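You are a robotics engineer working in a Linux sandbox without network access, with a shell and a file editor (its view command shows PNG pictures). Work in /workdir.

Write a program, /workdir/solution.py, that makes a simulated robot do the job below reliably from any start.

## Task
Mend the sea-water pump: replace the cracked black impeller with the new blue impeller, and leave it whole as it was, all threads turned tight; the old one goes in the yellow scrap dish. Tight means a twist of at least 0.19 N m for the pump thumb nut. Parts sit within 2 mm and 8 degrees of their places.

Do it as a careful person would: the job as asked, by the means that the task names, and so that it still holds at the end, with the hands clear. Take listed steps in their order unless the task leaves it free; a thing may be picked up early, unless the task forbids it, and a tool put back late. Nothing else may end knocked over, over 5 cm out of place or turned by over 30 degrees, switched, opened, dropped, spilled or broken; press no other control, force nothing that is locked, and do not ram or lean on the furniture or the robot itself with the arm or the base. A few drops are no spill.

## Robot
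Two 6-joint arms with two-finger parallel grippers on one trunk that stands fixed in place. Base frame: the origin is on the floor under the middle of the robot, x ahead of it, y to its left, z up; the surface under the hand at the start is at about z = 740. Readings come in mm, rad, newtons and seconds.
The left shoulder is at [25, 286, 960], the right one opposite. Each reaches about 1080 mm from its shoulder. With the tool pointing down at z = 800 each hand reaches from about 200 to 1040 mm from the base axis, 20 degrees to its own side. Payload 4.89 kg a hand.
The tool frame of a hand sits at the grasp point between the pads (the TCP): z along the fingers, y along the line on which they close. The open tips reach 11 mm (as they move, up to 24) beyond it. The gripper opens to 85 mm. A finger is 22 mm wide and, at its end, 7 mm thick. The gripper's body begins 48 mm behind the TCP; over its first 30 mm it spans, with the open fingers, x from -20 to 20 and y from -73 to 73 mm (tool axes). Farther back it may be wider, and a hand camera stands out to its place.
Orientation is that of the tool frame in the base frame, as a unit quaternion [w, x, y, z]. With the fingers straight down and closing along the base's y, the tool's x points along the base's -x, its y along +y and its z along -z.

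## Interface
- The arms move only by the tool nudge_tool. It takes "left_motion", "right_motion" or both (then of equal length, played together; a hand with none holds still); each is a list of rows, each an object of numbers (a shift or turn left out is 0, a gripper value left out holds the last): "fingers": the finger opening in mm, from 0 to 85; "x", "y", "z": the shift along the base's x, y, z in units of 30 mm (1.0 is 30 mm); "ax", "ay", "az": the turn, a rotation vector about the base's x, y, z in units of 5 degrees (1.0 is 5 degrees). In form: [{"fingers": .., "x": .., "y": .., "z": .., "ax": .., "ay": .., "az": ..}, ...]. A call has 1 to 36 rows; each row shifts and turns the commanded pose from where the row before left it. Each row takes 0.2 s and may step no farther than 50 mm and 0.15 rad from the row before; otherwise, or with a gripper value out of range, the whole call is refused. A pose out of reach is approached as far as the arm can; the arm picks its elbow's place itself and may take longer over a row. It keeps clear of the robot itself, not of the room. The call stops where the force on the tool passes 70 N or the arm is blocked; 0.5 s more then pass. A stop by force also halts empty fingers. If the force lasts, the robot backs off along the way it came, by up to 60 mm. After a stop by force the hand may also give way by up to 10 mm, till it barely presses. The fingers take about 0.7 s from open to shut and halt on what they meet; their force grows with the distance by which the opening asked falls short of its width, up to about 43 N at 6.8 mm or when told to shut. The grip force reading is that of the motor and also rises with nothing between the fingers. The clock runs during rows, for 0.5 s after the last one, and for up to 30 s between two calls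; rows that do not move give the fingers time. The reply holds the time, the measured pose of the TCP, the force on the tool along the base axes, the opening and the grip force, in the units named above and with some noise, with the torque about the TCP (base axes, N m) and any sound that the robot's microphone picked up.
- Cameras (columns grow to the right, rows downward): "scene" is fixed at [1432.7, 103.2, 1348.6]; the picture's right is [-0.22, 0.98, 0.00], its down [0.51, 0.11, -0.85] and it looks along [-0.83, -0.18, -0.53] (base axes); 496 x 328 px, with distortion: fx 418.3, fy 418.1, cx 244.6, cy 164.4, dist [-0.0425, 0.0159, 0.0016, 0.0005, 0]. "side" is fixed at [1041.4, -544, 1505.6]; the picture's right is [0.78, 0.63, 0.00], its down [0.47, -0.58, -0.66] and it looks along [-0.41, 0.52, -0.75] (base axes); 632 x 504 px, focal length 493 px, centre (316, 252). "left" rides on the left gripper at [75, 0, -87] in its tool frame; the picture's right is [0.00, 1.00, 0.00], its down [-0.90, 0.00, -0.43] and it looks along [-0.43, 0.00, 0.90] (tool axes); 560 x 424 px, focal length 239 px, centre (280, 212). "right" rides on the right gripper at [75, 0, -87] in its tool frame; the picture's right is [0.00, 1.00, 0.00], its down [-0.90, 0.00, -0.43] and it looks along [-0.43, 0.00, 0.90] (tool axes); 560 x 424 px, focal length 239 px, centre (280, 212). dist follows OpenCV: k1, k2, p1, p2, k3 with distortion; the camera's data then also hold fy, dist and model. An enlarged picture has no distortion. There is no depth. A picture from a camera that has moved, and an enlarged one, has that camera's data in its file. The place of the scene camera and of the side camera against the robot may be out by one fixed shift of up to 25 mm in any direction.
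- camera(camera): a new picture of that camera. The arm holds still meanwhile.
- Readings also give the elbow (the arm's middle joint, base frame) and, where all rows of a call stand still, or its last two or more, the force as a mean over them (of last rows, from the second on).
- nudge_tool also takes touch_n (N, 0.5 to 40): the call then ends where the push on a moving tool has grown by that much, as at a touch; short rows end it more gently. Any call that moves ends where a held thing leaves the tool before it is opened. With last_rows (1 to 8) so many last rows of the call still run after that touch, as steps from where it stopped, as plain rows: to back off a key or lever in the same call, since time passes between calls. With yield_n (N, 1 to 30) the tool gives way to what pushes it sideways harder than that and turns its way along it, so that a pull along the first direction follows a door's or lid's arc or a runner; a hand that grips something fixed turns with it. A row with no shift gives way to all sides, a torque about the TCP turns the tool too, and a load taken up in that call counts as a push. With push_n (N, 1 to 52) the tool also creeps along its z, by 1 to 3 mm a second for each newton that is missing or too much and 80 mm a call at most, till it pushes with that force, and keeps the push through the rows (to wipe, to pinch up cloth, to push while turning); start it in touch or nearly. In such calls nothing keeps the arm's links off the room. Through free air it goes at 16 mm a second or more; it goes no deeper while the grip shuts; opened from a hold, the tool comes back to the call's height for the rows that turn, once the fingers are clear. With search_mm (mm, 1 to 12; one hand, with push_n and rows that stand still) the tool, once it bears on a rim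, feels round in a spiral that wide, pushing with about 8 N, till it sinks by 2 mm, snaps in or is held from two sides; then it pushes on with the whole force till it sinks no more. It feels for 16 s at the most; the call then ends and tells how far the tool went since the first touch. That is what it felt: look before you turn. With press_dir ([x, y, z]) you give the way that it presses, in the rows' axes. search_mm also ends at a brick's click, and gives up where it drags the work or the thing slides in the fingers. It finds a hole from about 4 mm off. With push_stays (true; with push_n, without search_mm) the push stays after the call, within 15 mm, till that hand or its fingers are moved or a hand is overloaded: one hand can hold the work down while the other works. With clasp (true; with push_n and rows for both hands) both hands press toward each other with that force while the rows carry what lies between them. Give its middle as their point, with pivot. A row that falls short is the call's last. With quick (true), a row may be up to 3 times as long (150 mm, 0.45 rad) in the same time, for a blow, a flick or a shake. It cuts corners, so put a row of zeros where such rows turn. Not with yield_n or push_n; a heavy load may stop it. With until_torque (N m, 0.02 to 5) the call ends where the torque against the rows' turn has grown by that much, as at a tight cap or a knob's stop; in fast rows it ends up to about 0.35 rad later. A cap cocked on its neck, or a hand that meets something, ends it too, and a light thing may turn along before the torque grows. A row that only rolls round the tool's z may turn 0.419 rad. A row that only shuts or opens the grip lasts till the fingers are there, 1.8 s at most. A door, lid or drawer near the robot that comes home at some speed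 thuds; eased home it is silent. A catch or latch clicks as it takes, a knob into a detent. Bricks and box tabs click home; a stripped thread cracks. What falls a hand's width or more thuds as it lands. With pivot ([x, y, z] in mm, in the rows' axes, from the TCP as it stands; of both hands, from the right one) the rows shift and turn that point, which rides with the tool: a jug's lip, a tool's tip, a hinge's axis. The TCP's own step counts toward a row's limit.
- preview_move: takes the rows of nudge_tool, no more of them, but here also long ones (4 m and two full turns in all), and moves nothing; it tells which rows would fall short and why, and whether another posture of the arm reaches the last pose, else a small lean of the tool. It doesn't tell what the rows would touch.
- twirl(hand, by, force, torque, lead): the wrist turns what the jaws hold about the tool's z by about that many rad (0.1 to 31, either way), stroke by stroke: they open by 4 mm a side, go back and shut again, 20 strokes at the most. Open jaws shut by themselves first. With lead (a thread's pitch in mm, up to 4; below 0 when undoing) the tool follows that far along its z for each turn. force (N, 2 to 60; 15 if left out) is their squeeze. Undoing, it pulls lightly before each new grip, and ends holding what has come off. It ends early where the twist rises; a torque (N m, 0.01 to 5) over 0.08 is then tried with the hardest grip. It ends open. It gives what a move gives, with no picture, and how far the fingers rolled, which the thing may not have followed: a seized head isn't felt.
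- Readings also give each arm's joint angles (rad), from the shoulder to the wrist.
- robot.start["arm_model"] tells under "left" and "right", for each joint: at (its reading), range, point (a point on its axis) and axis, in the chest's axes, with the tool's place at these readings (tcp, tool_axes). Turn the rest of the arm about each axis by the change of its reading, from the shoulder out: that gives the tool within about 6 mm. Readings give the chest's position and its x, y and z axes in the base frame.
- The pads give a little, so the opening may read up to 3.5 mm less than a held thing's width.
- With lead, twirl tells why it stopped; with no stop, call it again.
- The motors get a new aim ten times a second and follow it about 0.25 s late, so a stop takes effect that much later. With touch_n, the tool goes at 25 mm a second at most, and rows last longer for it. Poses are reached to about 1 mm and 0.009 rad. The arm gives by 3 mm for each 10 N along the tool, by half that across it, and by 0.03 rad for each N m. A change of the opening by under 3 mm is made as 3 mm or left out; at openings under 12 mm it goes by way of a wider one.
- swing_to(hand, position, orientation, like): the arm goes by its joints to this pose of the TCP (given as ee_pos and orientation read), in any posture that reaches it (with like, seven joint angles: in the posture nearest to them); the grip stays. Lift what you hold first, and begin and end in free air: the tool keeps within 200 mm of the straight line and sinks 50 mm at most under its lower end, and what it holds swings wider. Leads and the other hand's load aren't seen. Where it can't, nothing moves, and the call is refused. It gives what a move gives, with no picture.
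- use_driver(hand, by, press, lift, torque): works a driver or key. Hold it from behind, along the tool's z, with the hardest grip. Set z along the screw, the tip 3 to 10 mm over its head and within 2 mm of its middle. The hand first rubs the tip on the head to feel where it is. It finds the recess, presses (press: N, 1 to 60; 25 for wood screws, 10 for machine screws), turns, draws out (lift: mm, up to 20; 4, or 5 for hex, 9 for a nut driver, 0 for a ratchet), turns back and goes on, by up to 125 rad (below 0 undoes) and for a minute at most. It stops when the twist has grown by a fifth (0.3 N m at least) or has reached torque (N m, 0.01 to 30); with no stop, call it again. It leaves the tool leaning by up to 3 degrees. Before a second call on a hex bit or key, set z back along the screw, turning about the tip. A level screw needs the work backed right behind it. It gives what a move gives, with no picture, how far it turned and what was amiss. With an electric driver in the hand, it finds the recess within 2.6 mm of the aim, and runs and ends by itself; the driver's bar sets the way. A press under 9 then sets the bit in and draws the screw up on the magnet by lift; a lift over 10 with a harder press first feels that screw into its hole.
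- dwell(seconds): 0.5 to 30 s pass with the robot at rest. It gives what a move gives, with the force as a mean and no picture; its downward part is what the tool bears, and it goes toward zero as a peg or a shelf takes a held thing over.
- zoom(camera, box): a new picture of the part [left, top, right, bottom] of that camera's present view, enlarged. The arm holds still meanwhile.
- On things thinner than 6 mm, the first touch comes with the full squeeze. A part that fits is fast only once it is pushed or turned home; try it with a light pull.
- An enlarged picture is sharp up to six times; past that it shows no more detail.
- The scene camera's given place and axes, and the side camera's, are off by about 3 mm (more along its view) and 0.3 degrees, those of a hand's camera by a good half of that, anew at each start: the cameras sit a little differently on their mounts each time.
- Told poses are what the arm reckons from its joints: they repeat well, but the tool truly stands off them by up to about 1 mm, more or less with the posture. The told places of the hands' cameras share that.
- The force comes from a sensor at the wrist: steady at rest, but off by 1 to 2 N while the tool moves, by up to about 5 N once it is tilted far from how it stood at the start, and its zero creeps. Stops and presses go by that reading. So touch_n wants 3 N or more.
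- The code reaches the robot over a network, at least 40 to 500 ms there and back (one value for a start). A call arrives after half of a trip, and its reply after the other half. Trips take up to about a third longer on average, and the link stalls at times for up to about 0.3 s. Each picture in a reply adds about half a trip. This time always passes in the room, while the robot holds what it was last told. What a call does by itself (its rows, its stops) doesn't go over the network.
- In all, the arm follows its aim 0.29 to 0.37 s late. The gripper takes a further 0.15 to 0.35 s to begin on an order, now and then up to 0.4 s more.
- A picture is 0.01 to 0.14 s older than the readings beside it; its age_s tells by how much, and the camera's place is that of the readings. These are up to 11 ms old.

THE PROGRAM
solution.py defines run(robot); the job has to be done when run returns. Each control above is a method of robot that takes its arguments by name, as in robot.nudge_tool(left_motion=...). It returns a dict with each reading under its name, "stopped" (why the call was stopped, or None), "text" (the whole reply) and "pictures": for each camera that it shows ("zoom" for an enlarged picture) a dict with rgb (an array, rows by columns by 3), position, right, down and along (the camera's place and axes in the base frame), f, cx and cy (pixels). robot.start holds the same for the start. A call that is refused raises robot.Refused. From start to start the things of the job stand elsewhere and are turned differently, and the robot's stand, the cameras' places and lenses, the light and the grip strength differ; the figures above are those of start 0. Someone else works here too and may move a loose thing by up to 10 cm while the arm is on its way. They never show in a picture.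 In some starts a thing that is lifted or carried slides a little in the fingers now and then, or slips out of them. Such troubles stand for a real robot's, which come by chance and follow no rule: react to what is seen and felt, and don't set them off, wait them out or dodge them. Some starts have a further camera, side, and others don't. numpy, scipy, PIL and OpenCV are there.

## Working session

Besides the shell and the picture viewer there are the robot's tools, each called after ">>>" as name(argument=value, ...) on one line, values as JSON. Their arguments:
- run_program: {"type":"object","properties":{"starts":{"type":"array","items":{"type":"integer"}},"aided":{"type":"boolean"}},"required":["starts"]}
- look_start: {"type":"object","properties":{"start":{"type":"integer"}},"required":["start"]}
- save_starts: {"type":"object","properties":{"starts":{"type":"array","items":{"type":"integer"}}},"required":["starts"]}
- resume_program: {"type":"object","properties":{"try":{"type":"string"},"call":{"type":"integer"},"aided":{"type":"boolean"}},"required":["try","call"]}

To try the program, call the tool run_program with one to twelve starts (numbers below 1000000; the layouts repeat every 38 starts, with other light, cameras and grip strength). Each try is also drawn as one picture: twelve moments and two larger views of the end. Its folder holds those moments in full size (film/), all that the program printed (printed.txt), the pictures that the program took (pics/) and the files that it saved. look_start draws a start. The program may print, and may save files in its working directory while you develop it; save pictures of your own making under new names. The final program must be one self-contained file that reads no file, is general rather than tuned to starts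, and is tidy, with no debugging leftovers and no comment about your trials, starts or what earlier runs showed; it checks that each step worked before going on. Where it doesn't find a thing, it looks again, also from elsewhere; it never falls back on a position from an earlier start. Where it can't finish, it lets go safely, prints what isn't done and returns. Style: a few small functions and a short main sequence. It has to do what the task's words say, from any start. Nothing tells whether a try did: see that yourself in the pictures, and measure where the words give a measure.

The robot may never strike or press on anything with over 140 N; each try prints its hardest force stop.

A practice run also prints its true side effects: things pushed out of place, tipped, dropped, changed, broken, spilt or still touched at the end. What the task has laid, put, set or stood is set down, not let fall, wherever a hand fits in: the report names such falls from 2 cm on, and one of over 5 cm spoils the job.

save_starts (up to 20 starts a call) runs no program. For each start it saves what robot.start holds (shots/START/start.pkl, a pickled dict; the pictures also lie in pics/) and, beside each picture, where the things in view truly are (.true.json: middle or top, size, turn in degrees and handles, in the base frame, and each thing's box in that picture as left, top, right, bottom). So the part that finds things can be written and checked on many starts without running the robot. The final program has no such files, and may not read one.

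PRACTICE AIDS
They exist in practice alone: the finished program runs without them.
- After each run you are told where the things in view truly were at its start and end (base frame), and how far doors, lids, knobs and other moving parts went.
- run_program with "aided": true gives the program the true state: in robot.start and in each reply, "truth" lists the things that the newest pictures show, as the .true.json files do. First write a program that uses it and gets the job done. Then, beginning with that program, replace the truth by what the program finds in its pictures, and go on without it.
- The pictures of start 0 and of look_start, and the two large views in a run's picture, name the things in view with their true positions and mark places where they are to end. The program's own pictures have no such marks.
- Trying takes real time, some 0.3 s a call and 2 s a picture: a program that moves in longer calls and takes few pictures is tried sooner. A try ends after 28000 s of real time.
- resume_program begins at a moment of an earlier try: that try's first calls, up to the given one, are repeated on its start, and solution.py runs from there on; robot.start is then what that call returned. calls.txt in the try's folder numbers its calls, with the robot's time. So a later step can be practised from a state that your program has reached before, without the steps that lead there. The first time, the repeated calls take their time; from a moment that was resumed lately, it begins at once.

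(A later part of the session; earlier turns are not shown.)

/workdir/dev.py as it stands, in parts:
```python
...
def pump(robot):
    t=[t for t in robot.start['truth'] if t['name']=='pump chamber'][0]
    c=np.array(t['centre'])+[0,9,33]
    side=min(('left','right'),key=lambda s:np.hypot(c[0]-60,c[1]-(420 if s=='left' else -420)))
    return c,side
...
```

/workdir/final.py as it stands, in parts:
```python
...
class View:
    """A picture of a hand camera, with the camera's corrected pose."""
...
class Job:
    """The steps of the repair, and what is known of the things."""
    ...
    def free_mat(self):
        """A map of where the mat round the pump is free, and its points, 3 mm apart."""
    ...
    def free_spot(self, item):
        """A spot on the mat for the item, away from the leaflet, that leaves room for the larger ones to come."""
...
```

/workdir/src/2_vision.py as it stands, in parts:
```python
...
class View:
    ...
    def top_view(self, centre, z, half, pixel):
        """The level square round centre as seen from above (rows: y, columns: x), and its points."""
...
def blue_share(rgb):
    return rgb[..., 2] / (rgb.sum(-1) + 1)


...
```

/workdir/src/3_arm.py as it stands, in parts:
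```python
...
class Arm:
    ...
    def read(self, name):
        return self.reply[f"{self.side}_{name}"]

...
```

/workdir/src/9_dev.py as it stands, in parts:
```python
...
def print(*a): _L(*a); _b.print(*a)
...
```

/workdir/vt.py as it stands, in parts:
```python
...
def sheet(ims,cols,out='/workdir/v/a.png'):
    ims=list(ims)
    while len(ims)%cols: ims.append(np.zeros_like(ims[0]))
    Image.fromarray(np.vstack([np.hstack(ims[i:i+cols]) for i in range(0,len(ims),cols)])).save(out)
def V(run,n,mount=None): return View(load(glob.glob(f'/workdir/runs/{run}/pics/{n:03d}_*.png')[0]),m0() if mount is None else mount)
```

View /workdir/runs/021_start19/film.png

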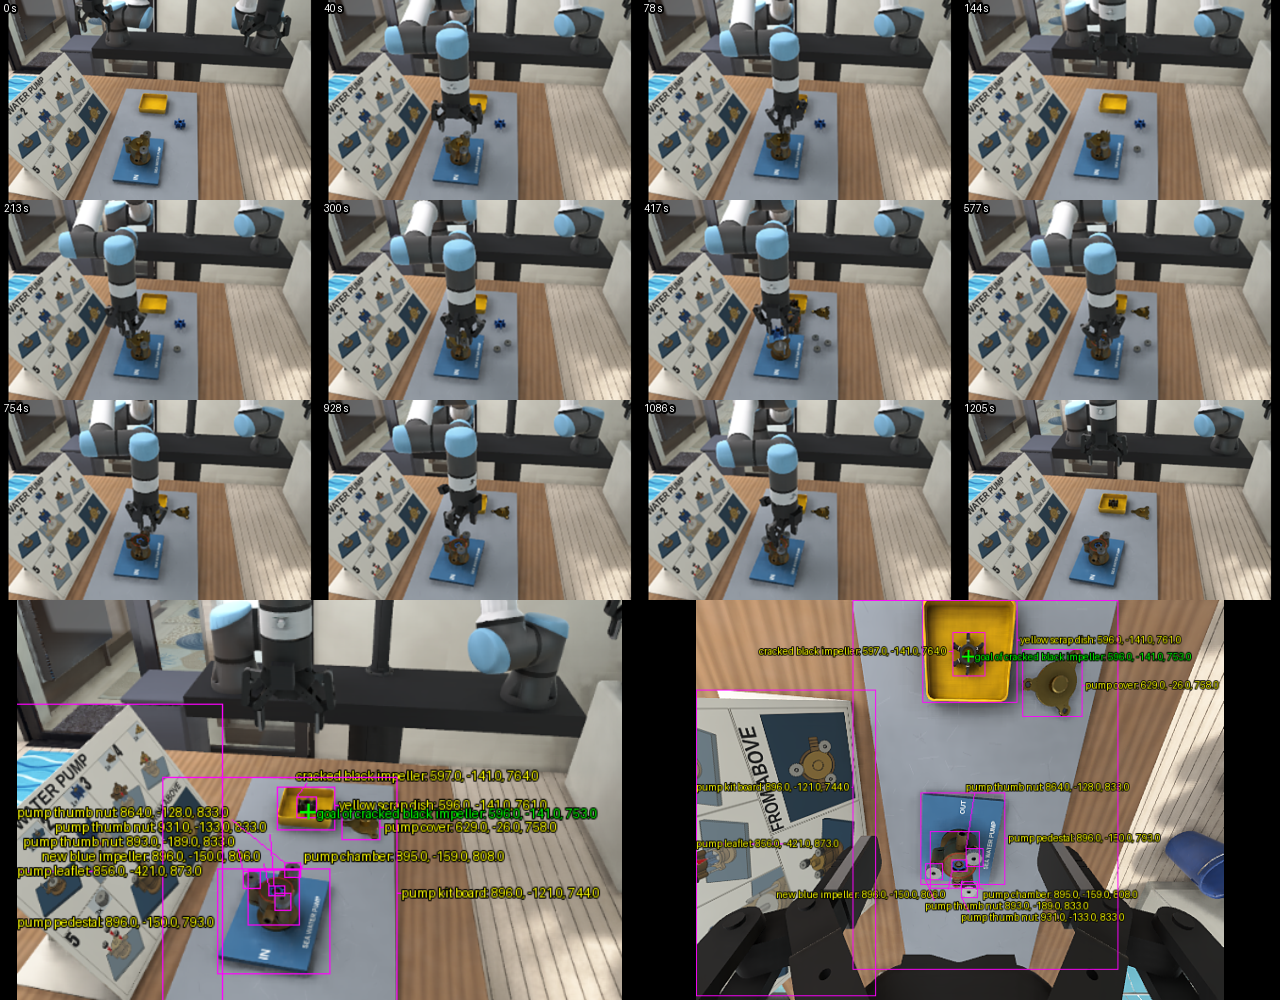

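```bash
cd /workdir && for s in 13 16 27; do echo == $s; grep -B22 "nut does not go on" runs/021_start$s/log.txt | sed 's/  */ /g' | grep -vE "> find|< find |TRUE pump (cov|cham|leaf)|TRUE (new|yel|cra)|< find_pump|> lower|> check" | cut -c1-170 ; done
```

```text
== 13
 312 699.8 . r 3 [829.1, -87.4, 889.5] y15.3 F[-0.1, 0.4, 0.0] T0.01 w24.5 g35.5 e[0.3,-1.2,-0.5] s15 
 312 699.8 TRUE pump thumb nut (830, -87, 870, 61, 0)
 312 699.8 TRUE pump thumb nut (579, 106, 756, 77, 0)
 313 701.0 . r 1 [829.4, -87.5, 876.6] y15.3 F[-0.2, 0.0, 0.2] T0.01 w24.5 g35.6 e[0.6,-1.3,0.4] s14 
 313 701.0 TRUE pump thumb nut (831, -87, 857, 62, 0)
 314 701.0 fit <829.8 -87.3 849.4 y15.3 t0.2> (<830.1 -87.8 849.2 y14.7 t0.8> 0.86) [ 0.28 -0.51 -0.18 0.71 -0.02 -0.58]
 314 701.0 fit <828.8 -87.6 849.4 y15.3 t0.2> (<830.0 -87.8 849.2 y14.7 t0.8> 0.85) [ 1.22 -0.25 -0.15 0.7 0. -0.58]
 314 701.0 fit <830.7 -87.0 849.4 y15.3 t0.2> (<830.1 -87.8 849.2 y14.7 t0.8> 0.86) [-0.66 -0.76 -0.21 0.72 -0.04 -0.57]
 314 701.0 fit <827.8 -87.8 849.4 y15.3 t0.2> (<827.8 -87.6 850.1 y19.1 t1.0> 0.13) [-0.01 0.26 0.72 -0.2 -0.8 3.81]
 314 701.0 < check_hold None held <0.4 -0.6 -27.4 y-0.6 t0.5>
 315 702.9 . r 1 [828.5, -86.3, 871.1] y15.9 F[-0.1, 0.5, 0.2] T0.01 w24.5 g35.7 e[-0.0,-0.6,-0.3] s5 
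 315 702.9 TRUE pump thumb nut (830, -86, 851, 62, 0)
 315 702.9 TRUE pump thumb nut (866, -27, 833, 27, 0)
 316 704.1 . r 1 [828.6, -86.4, 866.9] y15.9 F[0.1, 0.7, 0.7] T0.01 w24.5 g35.7 e[0.1,-0.7,-0.5] s4 
 316 704.1 TRUE pump thumb nut (830, -86, 847, 62, 0)
 317 706.0 . r 6 {'touch_n': 4} [829.5, -86.2, 863.1] y15.8 F[0.9, -0.2, 0.7] T0.02 w24.5 g36.0 STOP the force on the tool changed by as much 
 317 706.0 TRUE pump thumb nut (831, -86, 843, 62, 1)
 317 706.0 < lower 4.50 
 317 706.0 Trouble: the thumb nut does not go on.
== 16
 383 930.5 . r 4 [792.0, -25.5, 889.5] y15.9 F[-0.3, -0.2, 0.1] T0.03 w24.0 g45.8 e[-1.3,-0.1,-0.5] s15 
 383 930.5 TRUE pump thumb nut (793, -25, 869, 62, 0)
 384 931.9 . r 1 [792.1, -25.0, 876.3] y15.9 F[-0.4, -0.4, 0.3] T0.05 w24.0 g45.6 e[-1.2,0.4,-0.2] s14 
 384 931.9 TRUE pump thumb nut (793, -25, 856, 62, 0)
 385 931.9 TRUE pump thumb nut (831, -84, 834, 83, 0)
 385 931.9 fit <793.0 -24.7 848.8 y15.5> (<792.9 -24.2 848.9 y14.7 t0.3> 0.84) [-0.17 0.49 0.05 0.09 -0.25 -0.83]
 385 931.9 fit <792.1 -25.0 848.8 y15.5> (<792.8 -24.2 848.9 y14.7 t0.2> 0.84) [ 0.76 0.76 0.09 0.09 -0.21 -0.84]
 385 931.9 fit <794.0 -24.5 848.8 y15.5> (<792.8 -24.2 848.9 y14.7 t0.3> 0.85) [-1.14 0.22 0.07 0.09 -0.24 -0.81]
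 385 931.9 fit <791.1 -25.3 848.8 y15.5> (<792.8 -24.3 848.9 y14.7 t0.2> 0.84) [ 1.69 1.02 0.12 0.09 -0.18 -0.84]
 385 931.9 < check_hold None held <1.0 0.5 -27.4 y-1.2 t0.4>
 386 934.2 . r 1 [792.2, -25.9, 871.5] y16.7 F[-0.4, 0.2, -0.6] T0.04 w24.0 g45.9 e[-1.3,-0.0,0.1] s5 
 386 934.2 TRUE pump thumb nut (793, -26, 851, 62, 0)
 387 935.6 . r 1 [793.7, -25.9, 867.3] y16.2 F[-0.5, 0.1, 0.5] T0.05 w24.0 g46.2 e[0.2,-0.0,-0.1] s4 
 387 935.6 TRUE pump thumb nut (795, -26, 847, 62, 0)
 388 937.5 . r 6 {'touch_n': 4} [793.6, -26.0, 864.3] y16.2 F[-1.3, 0.0, 1.6] T0.03 w24.0 g45.4 STOP the force on the tool changed by as much 
 388 937.5 TRUE pump thumb nut (865, -25, 833, -1, 0)
 388 937.5 TRUE pump thumb nut (795, -26, 844, 62, 0)
 388 937.5 < lower 5.67 
 388 937.5 Trouble: the thumb nut does not go on.
== 27
 316 743.6 . r 3 [851.0, -135.8, 890.4] y13.0 F[0.2, 0.0, -0.7] T0.0 w24.3 g39.4 e[0.1,-1.4,0.4] s15 
 316 743.6 TRUE pump thumb nut (852, -136, 870, 60, 0)
 317 745.0 . r 1 [851.1, -135.4, 877.7] y13.0 F[0.1, 0.3, -1.0] T0.03 w24.3 g39.4 e[0.2,-1.0,0.6] s13 
 317 745.0 TRUE pump thumb nut (852, -136, 857, 60, 0)
 317 745.0 TRUE pump thumb nut (813, 22, 756, 96, 0)
 318 745.0 fit <850.9 -135.5 849.6 y13.2 t0.1> (<850.6 -135.7 850.1 y12.7 t0.5> 0.81) [-0.25 -0.27 0.54 -0.39 0.02 -0.45]
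 318 745.0 fit <849.9 -135.7 849.6 y13.2 t0.1> (<850.6 -135.7 850.2 y12.7 t0.5> 0.81) [ 0.68 -0.04 0.58 -0.35 0.08 -0.47]
 318 745.0 fit <851.8 -135.2 849.6 y13.2 t0.1> (<850.7 -135.7 850.0 y12.8 t0.5> 0.82) [-1.09 -0.46 0.4 -0.34 -0.08 -0.39]
 318 745.0 fit <848.9 -135.9 849.6 y13.2 t0.1> (<849.4 -135.8 849.9 y11.5 t0.7> 0.17) [ 0.52 0.08 0.29 0.46 0.61 -1.65]
 318 745.0 < check_hold None held <-0.4 -0.2 -27.7 y-0.2 t0.5>
 319 747.1 . r 1 [851.1, -135.4, 872.3] y13.6 F[0.2, 0.1, 0.0] T0.03 w24.3 g39.3 e[0.1,-1.2,0.6] s5 
 319 747.1 TRUE pump thumb nut (852, -136, 852, 61, 0)
 319 747.1 TRUE pump thumb nut (889, -77, 833, 76, 0)
 320 748.4 . r 1 [851.6, -133.9, 867.9] y13.6 F[-0.1, -0.3, -0.1] T0.02 w24.3 g40.4 e[0.6,0.3,0.2] s4 
 320 748.4 TRUE pump thumb nut (852, -134, 848, 61, 0)
 321 750.4 . r 6 {'touch_n': 4} [852.5, -134.2, 861.6] y13.6 F[0.5, -0.3, -0.7] T0.01 w24.3 g39.7 STOP the force on the tool changed by as much 
 321 750.4 TRUE pump thumb nut (853, -134, 841, 60, 0)
 321 750.4 < lower 2.70 
 321 750.4 Trouble: the thumb nut does not go on.
```

```bash
cd /workdir && f() { echo == $1; grep -B$3 "$2" runs/021_start$1/log.txt | sed 's/  */ /g' | grep -vE "> find|< find |TRUE pump (thumb|leaf)|TRUE (yel|cra)|< find_pump|> lower|> check" | cut -c1-170 ; }; f 12 "round the chamber" 12; f 19 "round the chamber" 12;  f 19 "cover does not go on" 24; f 10 "does not go on" 24
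```

```text
== 12
 225 445.5 . r 5 [85] [721.8, 3.7, 891.3] y-0.1 F[-0.1, -0.3, -0.9] T0.02 w85.1 g0.0 e[0.1,0.8,1.3] s37 
 226 445.5 match chamber r 20 (<701.7 3.2 749.0 y-0.9> 0.80) 1.1s
 226 445.5 > grasp chamber <701.7 3.2 749.0 y-0.9>
 226 445.5 > best_hold chamber <701.7 3.2 749.0 y-0.9>
 226 445.5 < best_hold <701.5 -6.2 773.5 y-0.9> 
 227 447.7 . r 1 [85] [701.8, -5.8, 891.9] y-1.1 F[0.2, 0.4, -0.2] T0.02 w85.1 g0.0 e[0.3,0.4,1.9] s22 
 228 448.9 . r 2 [85] [701.4, -6.0, 805.6] y-1.0 F[-0.3, -0.2, 0.4] T0.02 w85.1 g0.1 e[-0.1,0.2,2.1] s43 
 228 448.9 TRUE pump chamber (705, 27, 763, 178, 1)
 229 451.1 . r 7 {'touch_n': 6} [702.5, -5.5, 783.6] y-1.0 F[0.0, -1.4, 1.4] T0.02 w85.6 g0.2 STOP the force on the tool changed by as much 
 229 451.1 TRUE pump chamber (706, 42, 762, 179, 0)
 229 451.1 Trouble: the fingers do not go round the chamber.
== 19
 223 433.9 . r 4 [85] [737.2, -127.8, 891.0] y-0.1 F[-1.0, -0.2, -0.6] T0.0 w85.3 g0.1 e[-0.3,-0.5,1.0] s40 
 224 433.9 match chamber r 20 (<717.4 -127.3 749.0 y-0.2> 0.80) 1.0s
 224 433.9 > grasp chamber <717.4 -127.3 749.0 y-0.2>
 224 433.9 > best_hold chamber <717.4 -127.3 749.0 y-0.2>
 224 433.9 < best_hold <717.3 -136.7 773.5 y-0.2> 
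 225 436.0 . r 1 [85] [717.8, -136.6, 890.8] y-0.1 F[-0.3, -0.6, -0.3] T0.01 w85.3 g0.1 e[0.5,0.1,0.8] s22 
 226 437.1 . r 2 [85] [717.6, -136.4, 804.7] y-0.1 F[-0.5, -0.2, 0.2] T0.02 w85.3 g0.0 e[0.3,0.3,1.2] s43 
 226 437.1 TRUE pump chamber (717, -165, 763, -179, 1)
 227 439.0 . r 7 {'touch_n': 6} [717.3, -136.4, 785.3] y-0.1 F[-0.7, 0.3, 0.2] T0.01 w85.3 g0.2 STOP the force on the tool changed by as much 
 227 439.0 TRUE pump chamber (717, -214, 762, -178, 0)
 227 439.0 Trouble: the fingers do not go round the chamber.
== 19
 261 489.1 . r 10 [893.8, -146.5, 889.9] y-0.0 F[-0.6, -0.9, -2.0] T0.0 w20.7 g34.9 e[-1.4,0.7,-0.1] s30 
 261 489.1 TRUE pump cover (894, -155, 866, 180, 0)
 262 489.1 match pump r 20 (<875.2 -147.2 749.0 y179.9> 0.72) 0.3s
 263 490.7 . r 2 [873.6, -146.4, 889.5] y-0.0 F[-0.8, -0.5, -2.5] T-0.02 w20.7 g35.0 e[-1.1,0.8,-0.5] s10 
 263 490.7 TRUE pump cover (874, -155, 866, 180, 0)
 264 491.6 . r 1 [873.6, -146.4, 881.7] y-0.0 F[-0.8, -0.3, -2.1] T0.0 w20.7 g34.7 e[-1.1,0.8,-0.1] s8 
 264 491.6 TRUE pump cover (874, -155, 858, 180, 0)
 265 491.6 fit <874.1 -146.3 848.9 y-0.2> (<874.4 -146.6 848.9 y-0.2 t0.2> 0.61) [ 0.29 -0.33 -0.01 0.05 0.18 -0.06]
 265 491.6 fit <873.1 -146.3 848.9 y-0.2> (<874.4 -146.6 848.9 y-0.2 t0.2> 0.61) [ 1.29 -0.33 -0.01 0.06 0.18 -0.06]
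 265 491.6 fit <875.1 -146.3 848.9 y-0.2> (<874.4 -146.6 848.9 y-0.2 t0.2> 0.61) [-0.7 -0.33 -0.01 0.05 0.18 -0.06]
 265 491.6 fit <872.1 -146.3 848.9 y-0.2> (<872.2 -146.5 850.3 y-0.0 t2.9> 0.24) [ 0.08 -0.21 1.36 1.04 -2.73 0.2 ]
 265 491.6 < check_hold None held <0.8 -0.3 -32.8 y-0.2 t0.3>
 266 492.8 . r 1 [873.9, -146.1, 876.9] y-0.0 F[-0.9, -0.6, -2.0] T0.01 w20.7 g35.2 e[-0.5,0.8,0.1] s5 
 266 492.8 TRUE pump cover (874, -155, 853, 180, 0)
 267 493.7 . r 1 [874.0, -147.4, 872.2] y-0.0 F[-0.5, -0.7, -1.6] T0.0 w20.7 g35.5 e[-0.4,-0.5,-0.6] s4 
 267 493.7 TRUE pump cover (874, -156, 849, 180, 0)
 268 495.4 . r 12 {'touch_n': 4} [874.2, -147.0, 868.6] y-0.0 F[-1.0, -0.2, -2.5] T-0.02 w20.7 g34.4 STOP the force on the tool changed by as much 
 268 495.4 TRUE pump cover (874, -156, 845, 180, 0)
 268 495.4 < lower 14.79 
 268 495.4 Trouble: the cover does not go on.
== 10
 186 421.4 . r 4 [795.5, -93.8, 889.2] y29.2 F[0.4, 1.7, 0.2] T-0.01 w39.2 g1.0 e[-0.0,-0.3,-0.8] s5 
 186 421.4 TRUE new blue impeller (795, -94, 873, 180, 0)
 187 422.7 . r 2 [795.7, -94.1, 856.6] y29.1 F[0.0, 0.9, 0.2] T0.0 w39.2 g1.5 e[0.2,-0.6,-0.1] s17 
 187 422.7 TRUE new blue impeller (795, -94, 840, 180, 0)
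 188 422.7 fit <795.4 -94.3 828.9 y-60.7 t0.5> (<793.9 -94.3 829.9 y-60.8 t0.2> 0.72) [-1.5 0.01 1.04 -0.31 0.64 -0.09]
 188 422.7 fit <794.5 -94.8 828.9 y-60.7 t0.5> (<793.9 -94.3 830.0 y-60.8 t0.3> 0.72) [-0.64 0.48 1.07 -0.33 0.65 -0.1 ]
 188 422.7 fit <796.2 -93.8 828.9 y-60.7 t0.5> (<793.9 -94.3 829.9 y-60.8 t0.2> 0.72) [-2.36 -0.47 1.02 -0.31 0.63 -0.09]
 188 422.7 fit <793.6 -95.2 828.9 y-60.7 t0.5> (<793.8 -94.3 830.0 y-60.8 t0.3> 0.73) [ 0.22 0.96 1.09 -0.34 0.66 -0.1 ]
 188 422.7 < check_hold None held <-1.0 0.7 -27.7 y-89.8 t0.6>
 189 424.2 . r 1 [796.2, -94.9, 851.2] y29.1 F[-0.6, 1.3, 0.0] T0.0 w39.2 g1.0 e[-0.1,-1.0,-0.5] s5 
 189 424.2 TRUE new blue impeller (795, -95, 834, 180, 0)
 190 425.4 . r 1 [796.2, -93.1, 847.1] y29.5 F[-0.5, 0.5, 0.5] T0.01 w39.2 g1.3 e[-0.1,0.8,-0.6] s4 
 190 425.4 TRUE new blue impeller (796, -94, 830, -180, 0)
 191 427.5 . r 13 {'touch_n': 4} [796.4, -93.8, 839.4] y29.5 F[-0.3, 0.7, 0.3] T0.0 w40.9 g6.6 STOP the force on the tool changed by as much 
 191 427.5 TRUE new blue impeller (796, -94, 823, -180, 4)
 191 427.5 < lower 16.70 
 192 430.2 . r 9 {'touch_n': 15} [795.9, -93.9, 827.7] y29.9 F[-2.1, 0.0, 9.1] T-0.04 w43.9 g19.5 e[-0.4,-0.0,5.0] s2 
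 192 430.2 TRUE new blue impeller (795, -94, 812, -180, 4)
 192 430.2 < lower 5.00 
 192 430.2 Trouble: the new impeller does not go on.
```

```bash
cd /workdir && grep -B16 "impeller has slid" runs/021_start16/log.txt | sed 's/  */ /g' | grep -vE "> find|< find |TRUE pump|TRUE (yel|cra)|< find_pump|> lower|> check" | cut -c1-170; ls runs/021_start11/pics/*left.png | tr '\n' ' '
cat > g11.py <<'EOF'
import sys
exec(open('vt.py').read())
run=sys.argv[1]; n=int(sys.argv[2]); px,py=map(float,sys.argv[3:5])
v=V(run,n,np.eye(4)); top,points=v.top_view(np.array([px,py]),749.,330,3)
away=np.linalg.norm(points-[px,py,749],axis=-1); mat=np.nanmedian(top[(away>120)&(away<140)],axis=0)
free=(np.abs(blue_share(top)-blue_share(mat))<0.05)&(top.sum(-1)>0.4*mat.sum())
print(mat)
f=lambda a:cv2.resize(np.nan_to_num(a).astype(np.uint8)[::-1],None,fx=2.4,fy=2.4,interpolation=cv2.INTER_NEAREST)
sheet([f(top),f(np.dstack([free*255]*3)),cv2.resize(v.rgb.astype(np.uint8),(530,530))],3)
EOF
python3 g11.py 021_start11 $(ls runs/021_start11/pics/*left.png | tail -1 | sed 's/.*\///;s/_.*//;s/^0*//') 795 55
```

```text
 210 530.5 > install
 211 533.2 . r 7 [850.4, -44.9, 889.9] y-0.2 F[-0.9, -0.3, 0.5] T0.03 w39.0 g1.5 e[-0.1,-0.4,-0.1] s27 
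 211 533.2 TRUE new blue impeller (852, -45, 868, -90, 0)
 212 533.2 match pump r 20 (<830.7 -44.3 749.0 y-179.8> 0.79) 0.3s
 213 536.3 . r 4 [830.0, -44.7, 890.1] y29.7 F[-0.8, -0.5, 0.5] T0.0 w39.0 g1.1 e[-0.3,-0.1,0.1] s5 
 213 536.3 TRUE new blue impeller (831, -44, 869, -60, 0)
 214 537.8 . r 2 [830.3, -44.5, 858.1] y29.5 F[-0.9, -0.5, 0.5] T0.01 w39.0 g0.8 e[-0.0,0.1,0.5] s16 
 214 537.8 TRUE new blue impeller (832, -44, 837, -60, 0)
 215 537.8 fit <830.7 -44.3 829.5 y-60.3 t0.1> (<831.4 -44.7 828.0 y-60.4 t1.2> 0.26) [ 0.64 -0.37 -1.49 -0.68 1.11 -0.18]
 215 537.8 fit <829.9 -44.8 829.5 y-60.3 t0.1> (<831.3 -44.8 828.1 y-60.5 t1.3> 0.26) [ 1.4 0.05 -1.36 -0.73 1.15 -0.21]
 215 537.8 fit <831.6 -43.8 829.5 y-60.3 t0.1> (<831.5 -44.6 827.9 y-60.4 t1.1> 0.27) [-0.13 -0.79 -1.6 -0.63 1.07 -0.17]
 215 537.8 fit <829.0 -45.3 829.5 y-60.3 t0.1> (<829.1 -44.1 827.3 y-60.3 t0.8> 0.79) [ 0.08 1.18 -2.25 -0.32 0.86 -0.01]
 215 537.8 Trouble: the new impeller has slid in the fingers.
runs/021_start11/pics/000_left.png runs/021_start11/pics/025_left.png runs/021_start11/pics/068_left.png runs/021_start11/pics/108_left.png runs/021_start11/pics/146_left.png runs/021_start11/pics/148_left.png runs/021_start11/pics/150_left.png runs/021_start11/pics/153_left.png runs/021_start11/pics/155_left.png runs/021_start11/pics/157_left.png [170.39 164.72 167.14]
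```

View /workdir/v/a.png

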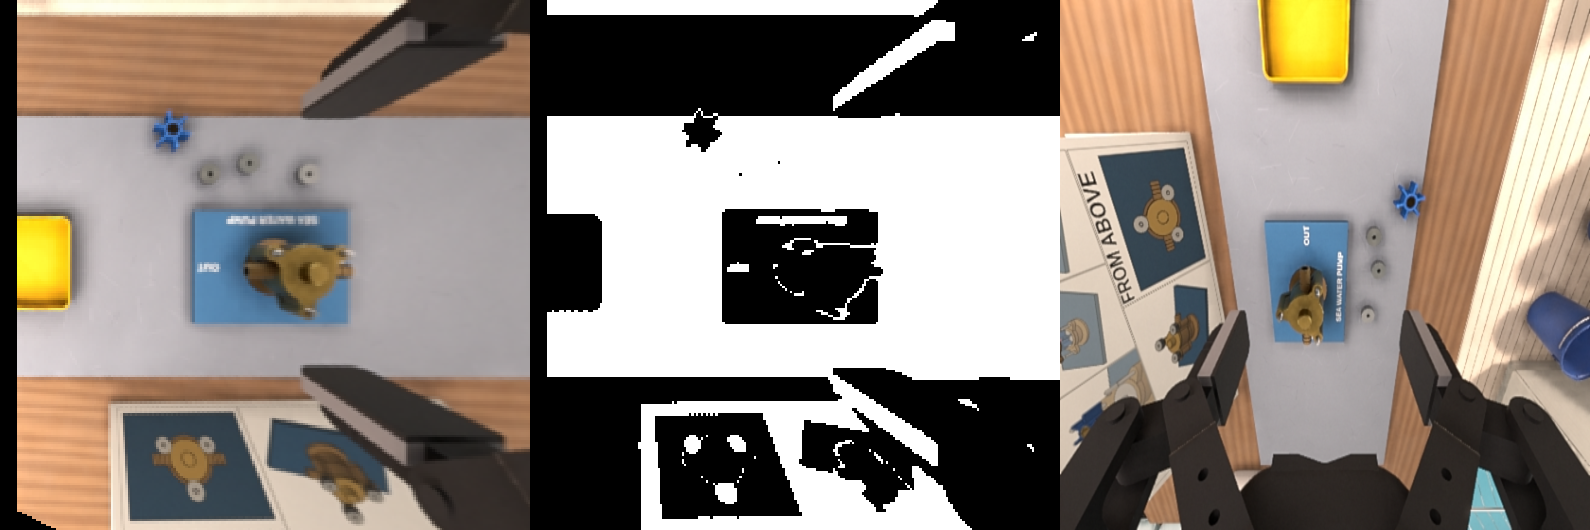

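```bash
cd /workdir && cat > g12.py <<'EOF'
import pickle,glob
exec(open('final.py').read()); exec(open('vt.py').read().split('\n',3)[3]) if False else None
import json
from PIL import Image
def load(f):
    p=json.load(open(f[:-4]+'.json')); p={k:(np.array(v) if isinstance(v,list) else v) for k,v in p.items()}
    p['rgb']=np.array(Image.open(f).convert('RGB')); return p
class R: pass
r=R(); r.start=pickle.load(open('shots/11/start.pkl','rb')); j=Job(r)
st=sorted(glob.glob('runs/021_start11/state_*.pkl'),key=lambda f:int(f.split('_')[-1][:-4])); print(st[-3:])
s=pickle.load(open(st[-2],'rb')); j.arm=j.arms[1]; j.pump=s['pump']
for i,v in zip(j.items,s['items']): i.on_pump,i.at,i.spot,i.held=v
j.travel=lambda *a,**k:None
j.arm.look=lambda:View(load('runs/021_start11/pics/157_left.png'),s['mount'])
free,pts=j.free_mat(); print(j.pump[:3,3],[n.at[:2,3] for n in j.nuts])
Image.fromarray(cv2.resize(free[::-1]*255,None,fx=3,fy=3,interpolation=cv2.INTER_NEAREST)).save('v/a.png')
print(j.free_spot(j.cover))
EOF
python3 g12.py
```

```text
['runs/021_start11/state_114.pkl', 'runs/021_start11/state_126.pkl', 'runs/021_start11/state_127.pkl']
[795.2199028   54.28179177 748.99999957] [array([838.94286083, 167.95811936]), array([766.1936391 , 180.44834847]), array([718.1905206 , 167.47295875])]Traceback (most recent call last):
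  File "/workdir/g12.py", line 17, in <module>
    print(j.free_spot(j.cover))
          ~~~~~~~~~~~^^^^^^^^^
  File "<string>", line 538, in free_spot
Trouble: there is no room to lay down the cover
```

View /workdir/v/a.png

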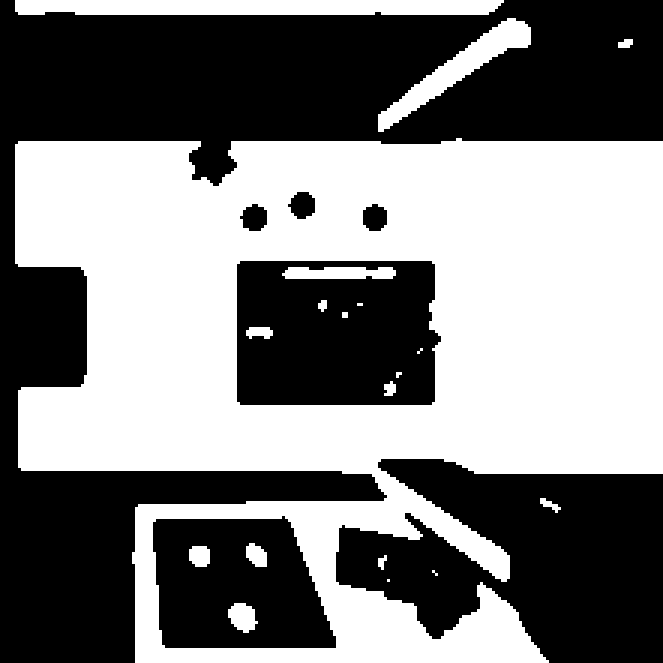

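```bash
cd /workdir && sed -i 's/^exec(open(.final.py.).read());.*/exec(open("final.py").read().replace("            free[np.linalg.norm(points - points[best]","            print(each.part.name,offset[best],room[best],bother[best],each.aside)\\n            free[np.linalg.norm(points - points[best]"))/' g12.py && python3 g12.py 2>&1 | tail -8
```

```text
chamber [-171.   78.] 22.725586 83.49690129909271 (-170, 20)
cover [-267.  141.] 2.7534943 532.4940492222926 (-160, 130)
Traceback (most recent call last):
  File "/workdir/g12.py", line 17, in <module>
    print(j.free_spot(j.cover))
          ~~~~~~~~~~~^^^^^^^^^
  File "<string>", line 539, in free_spot
Trouble: there is no room to lay down the cover
```

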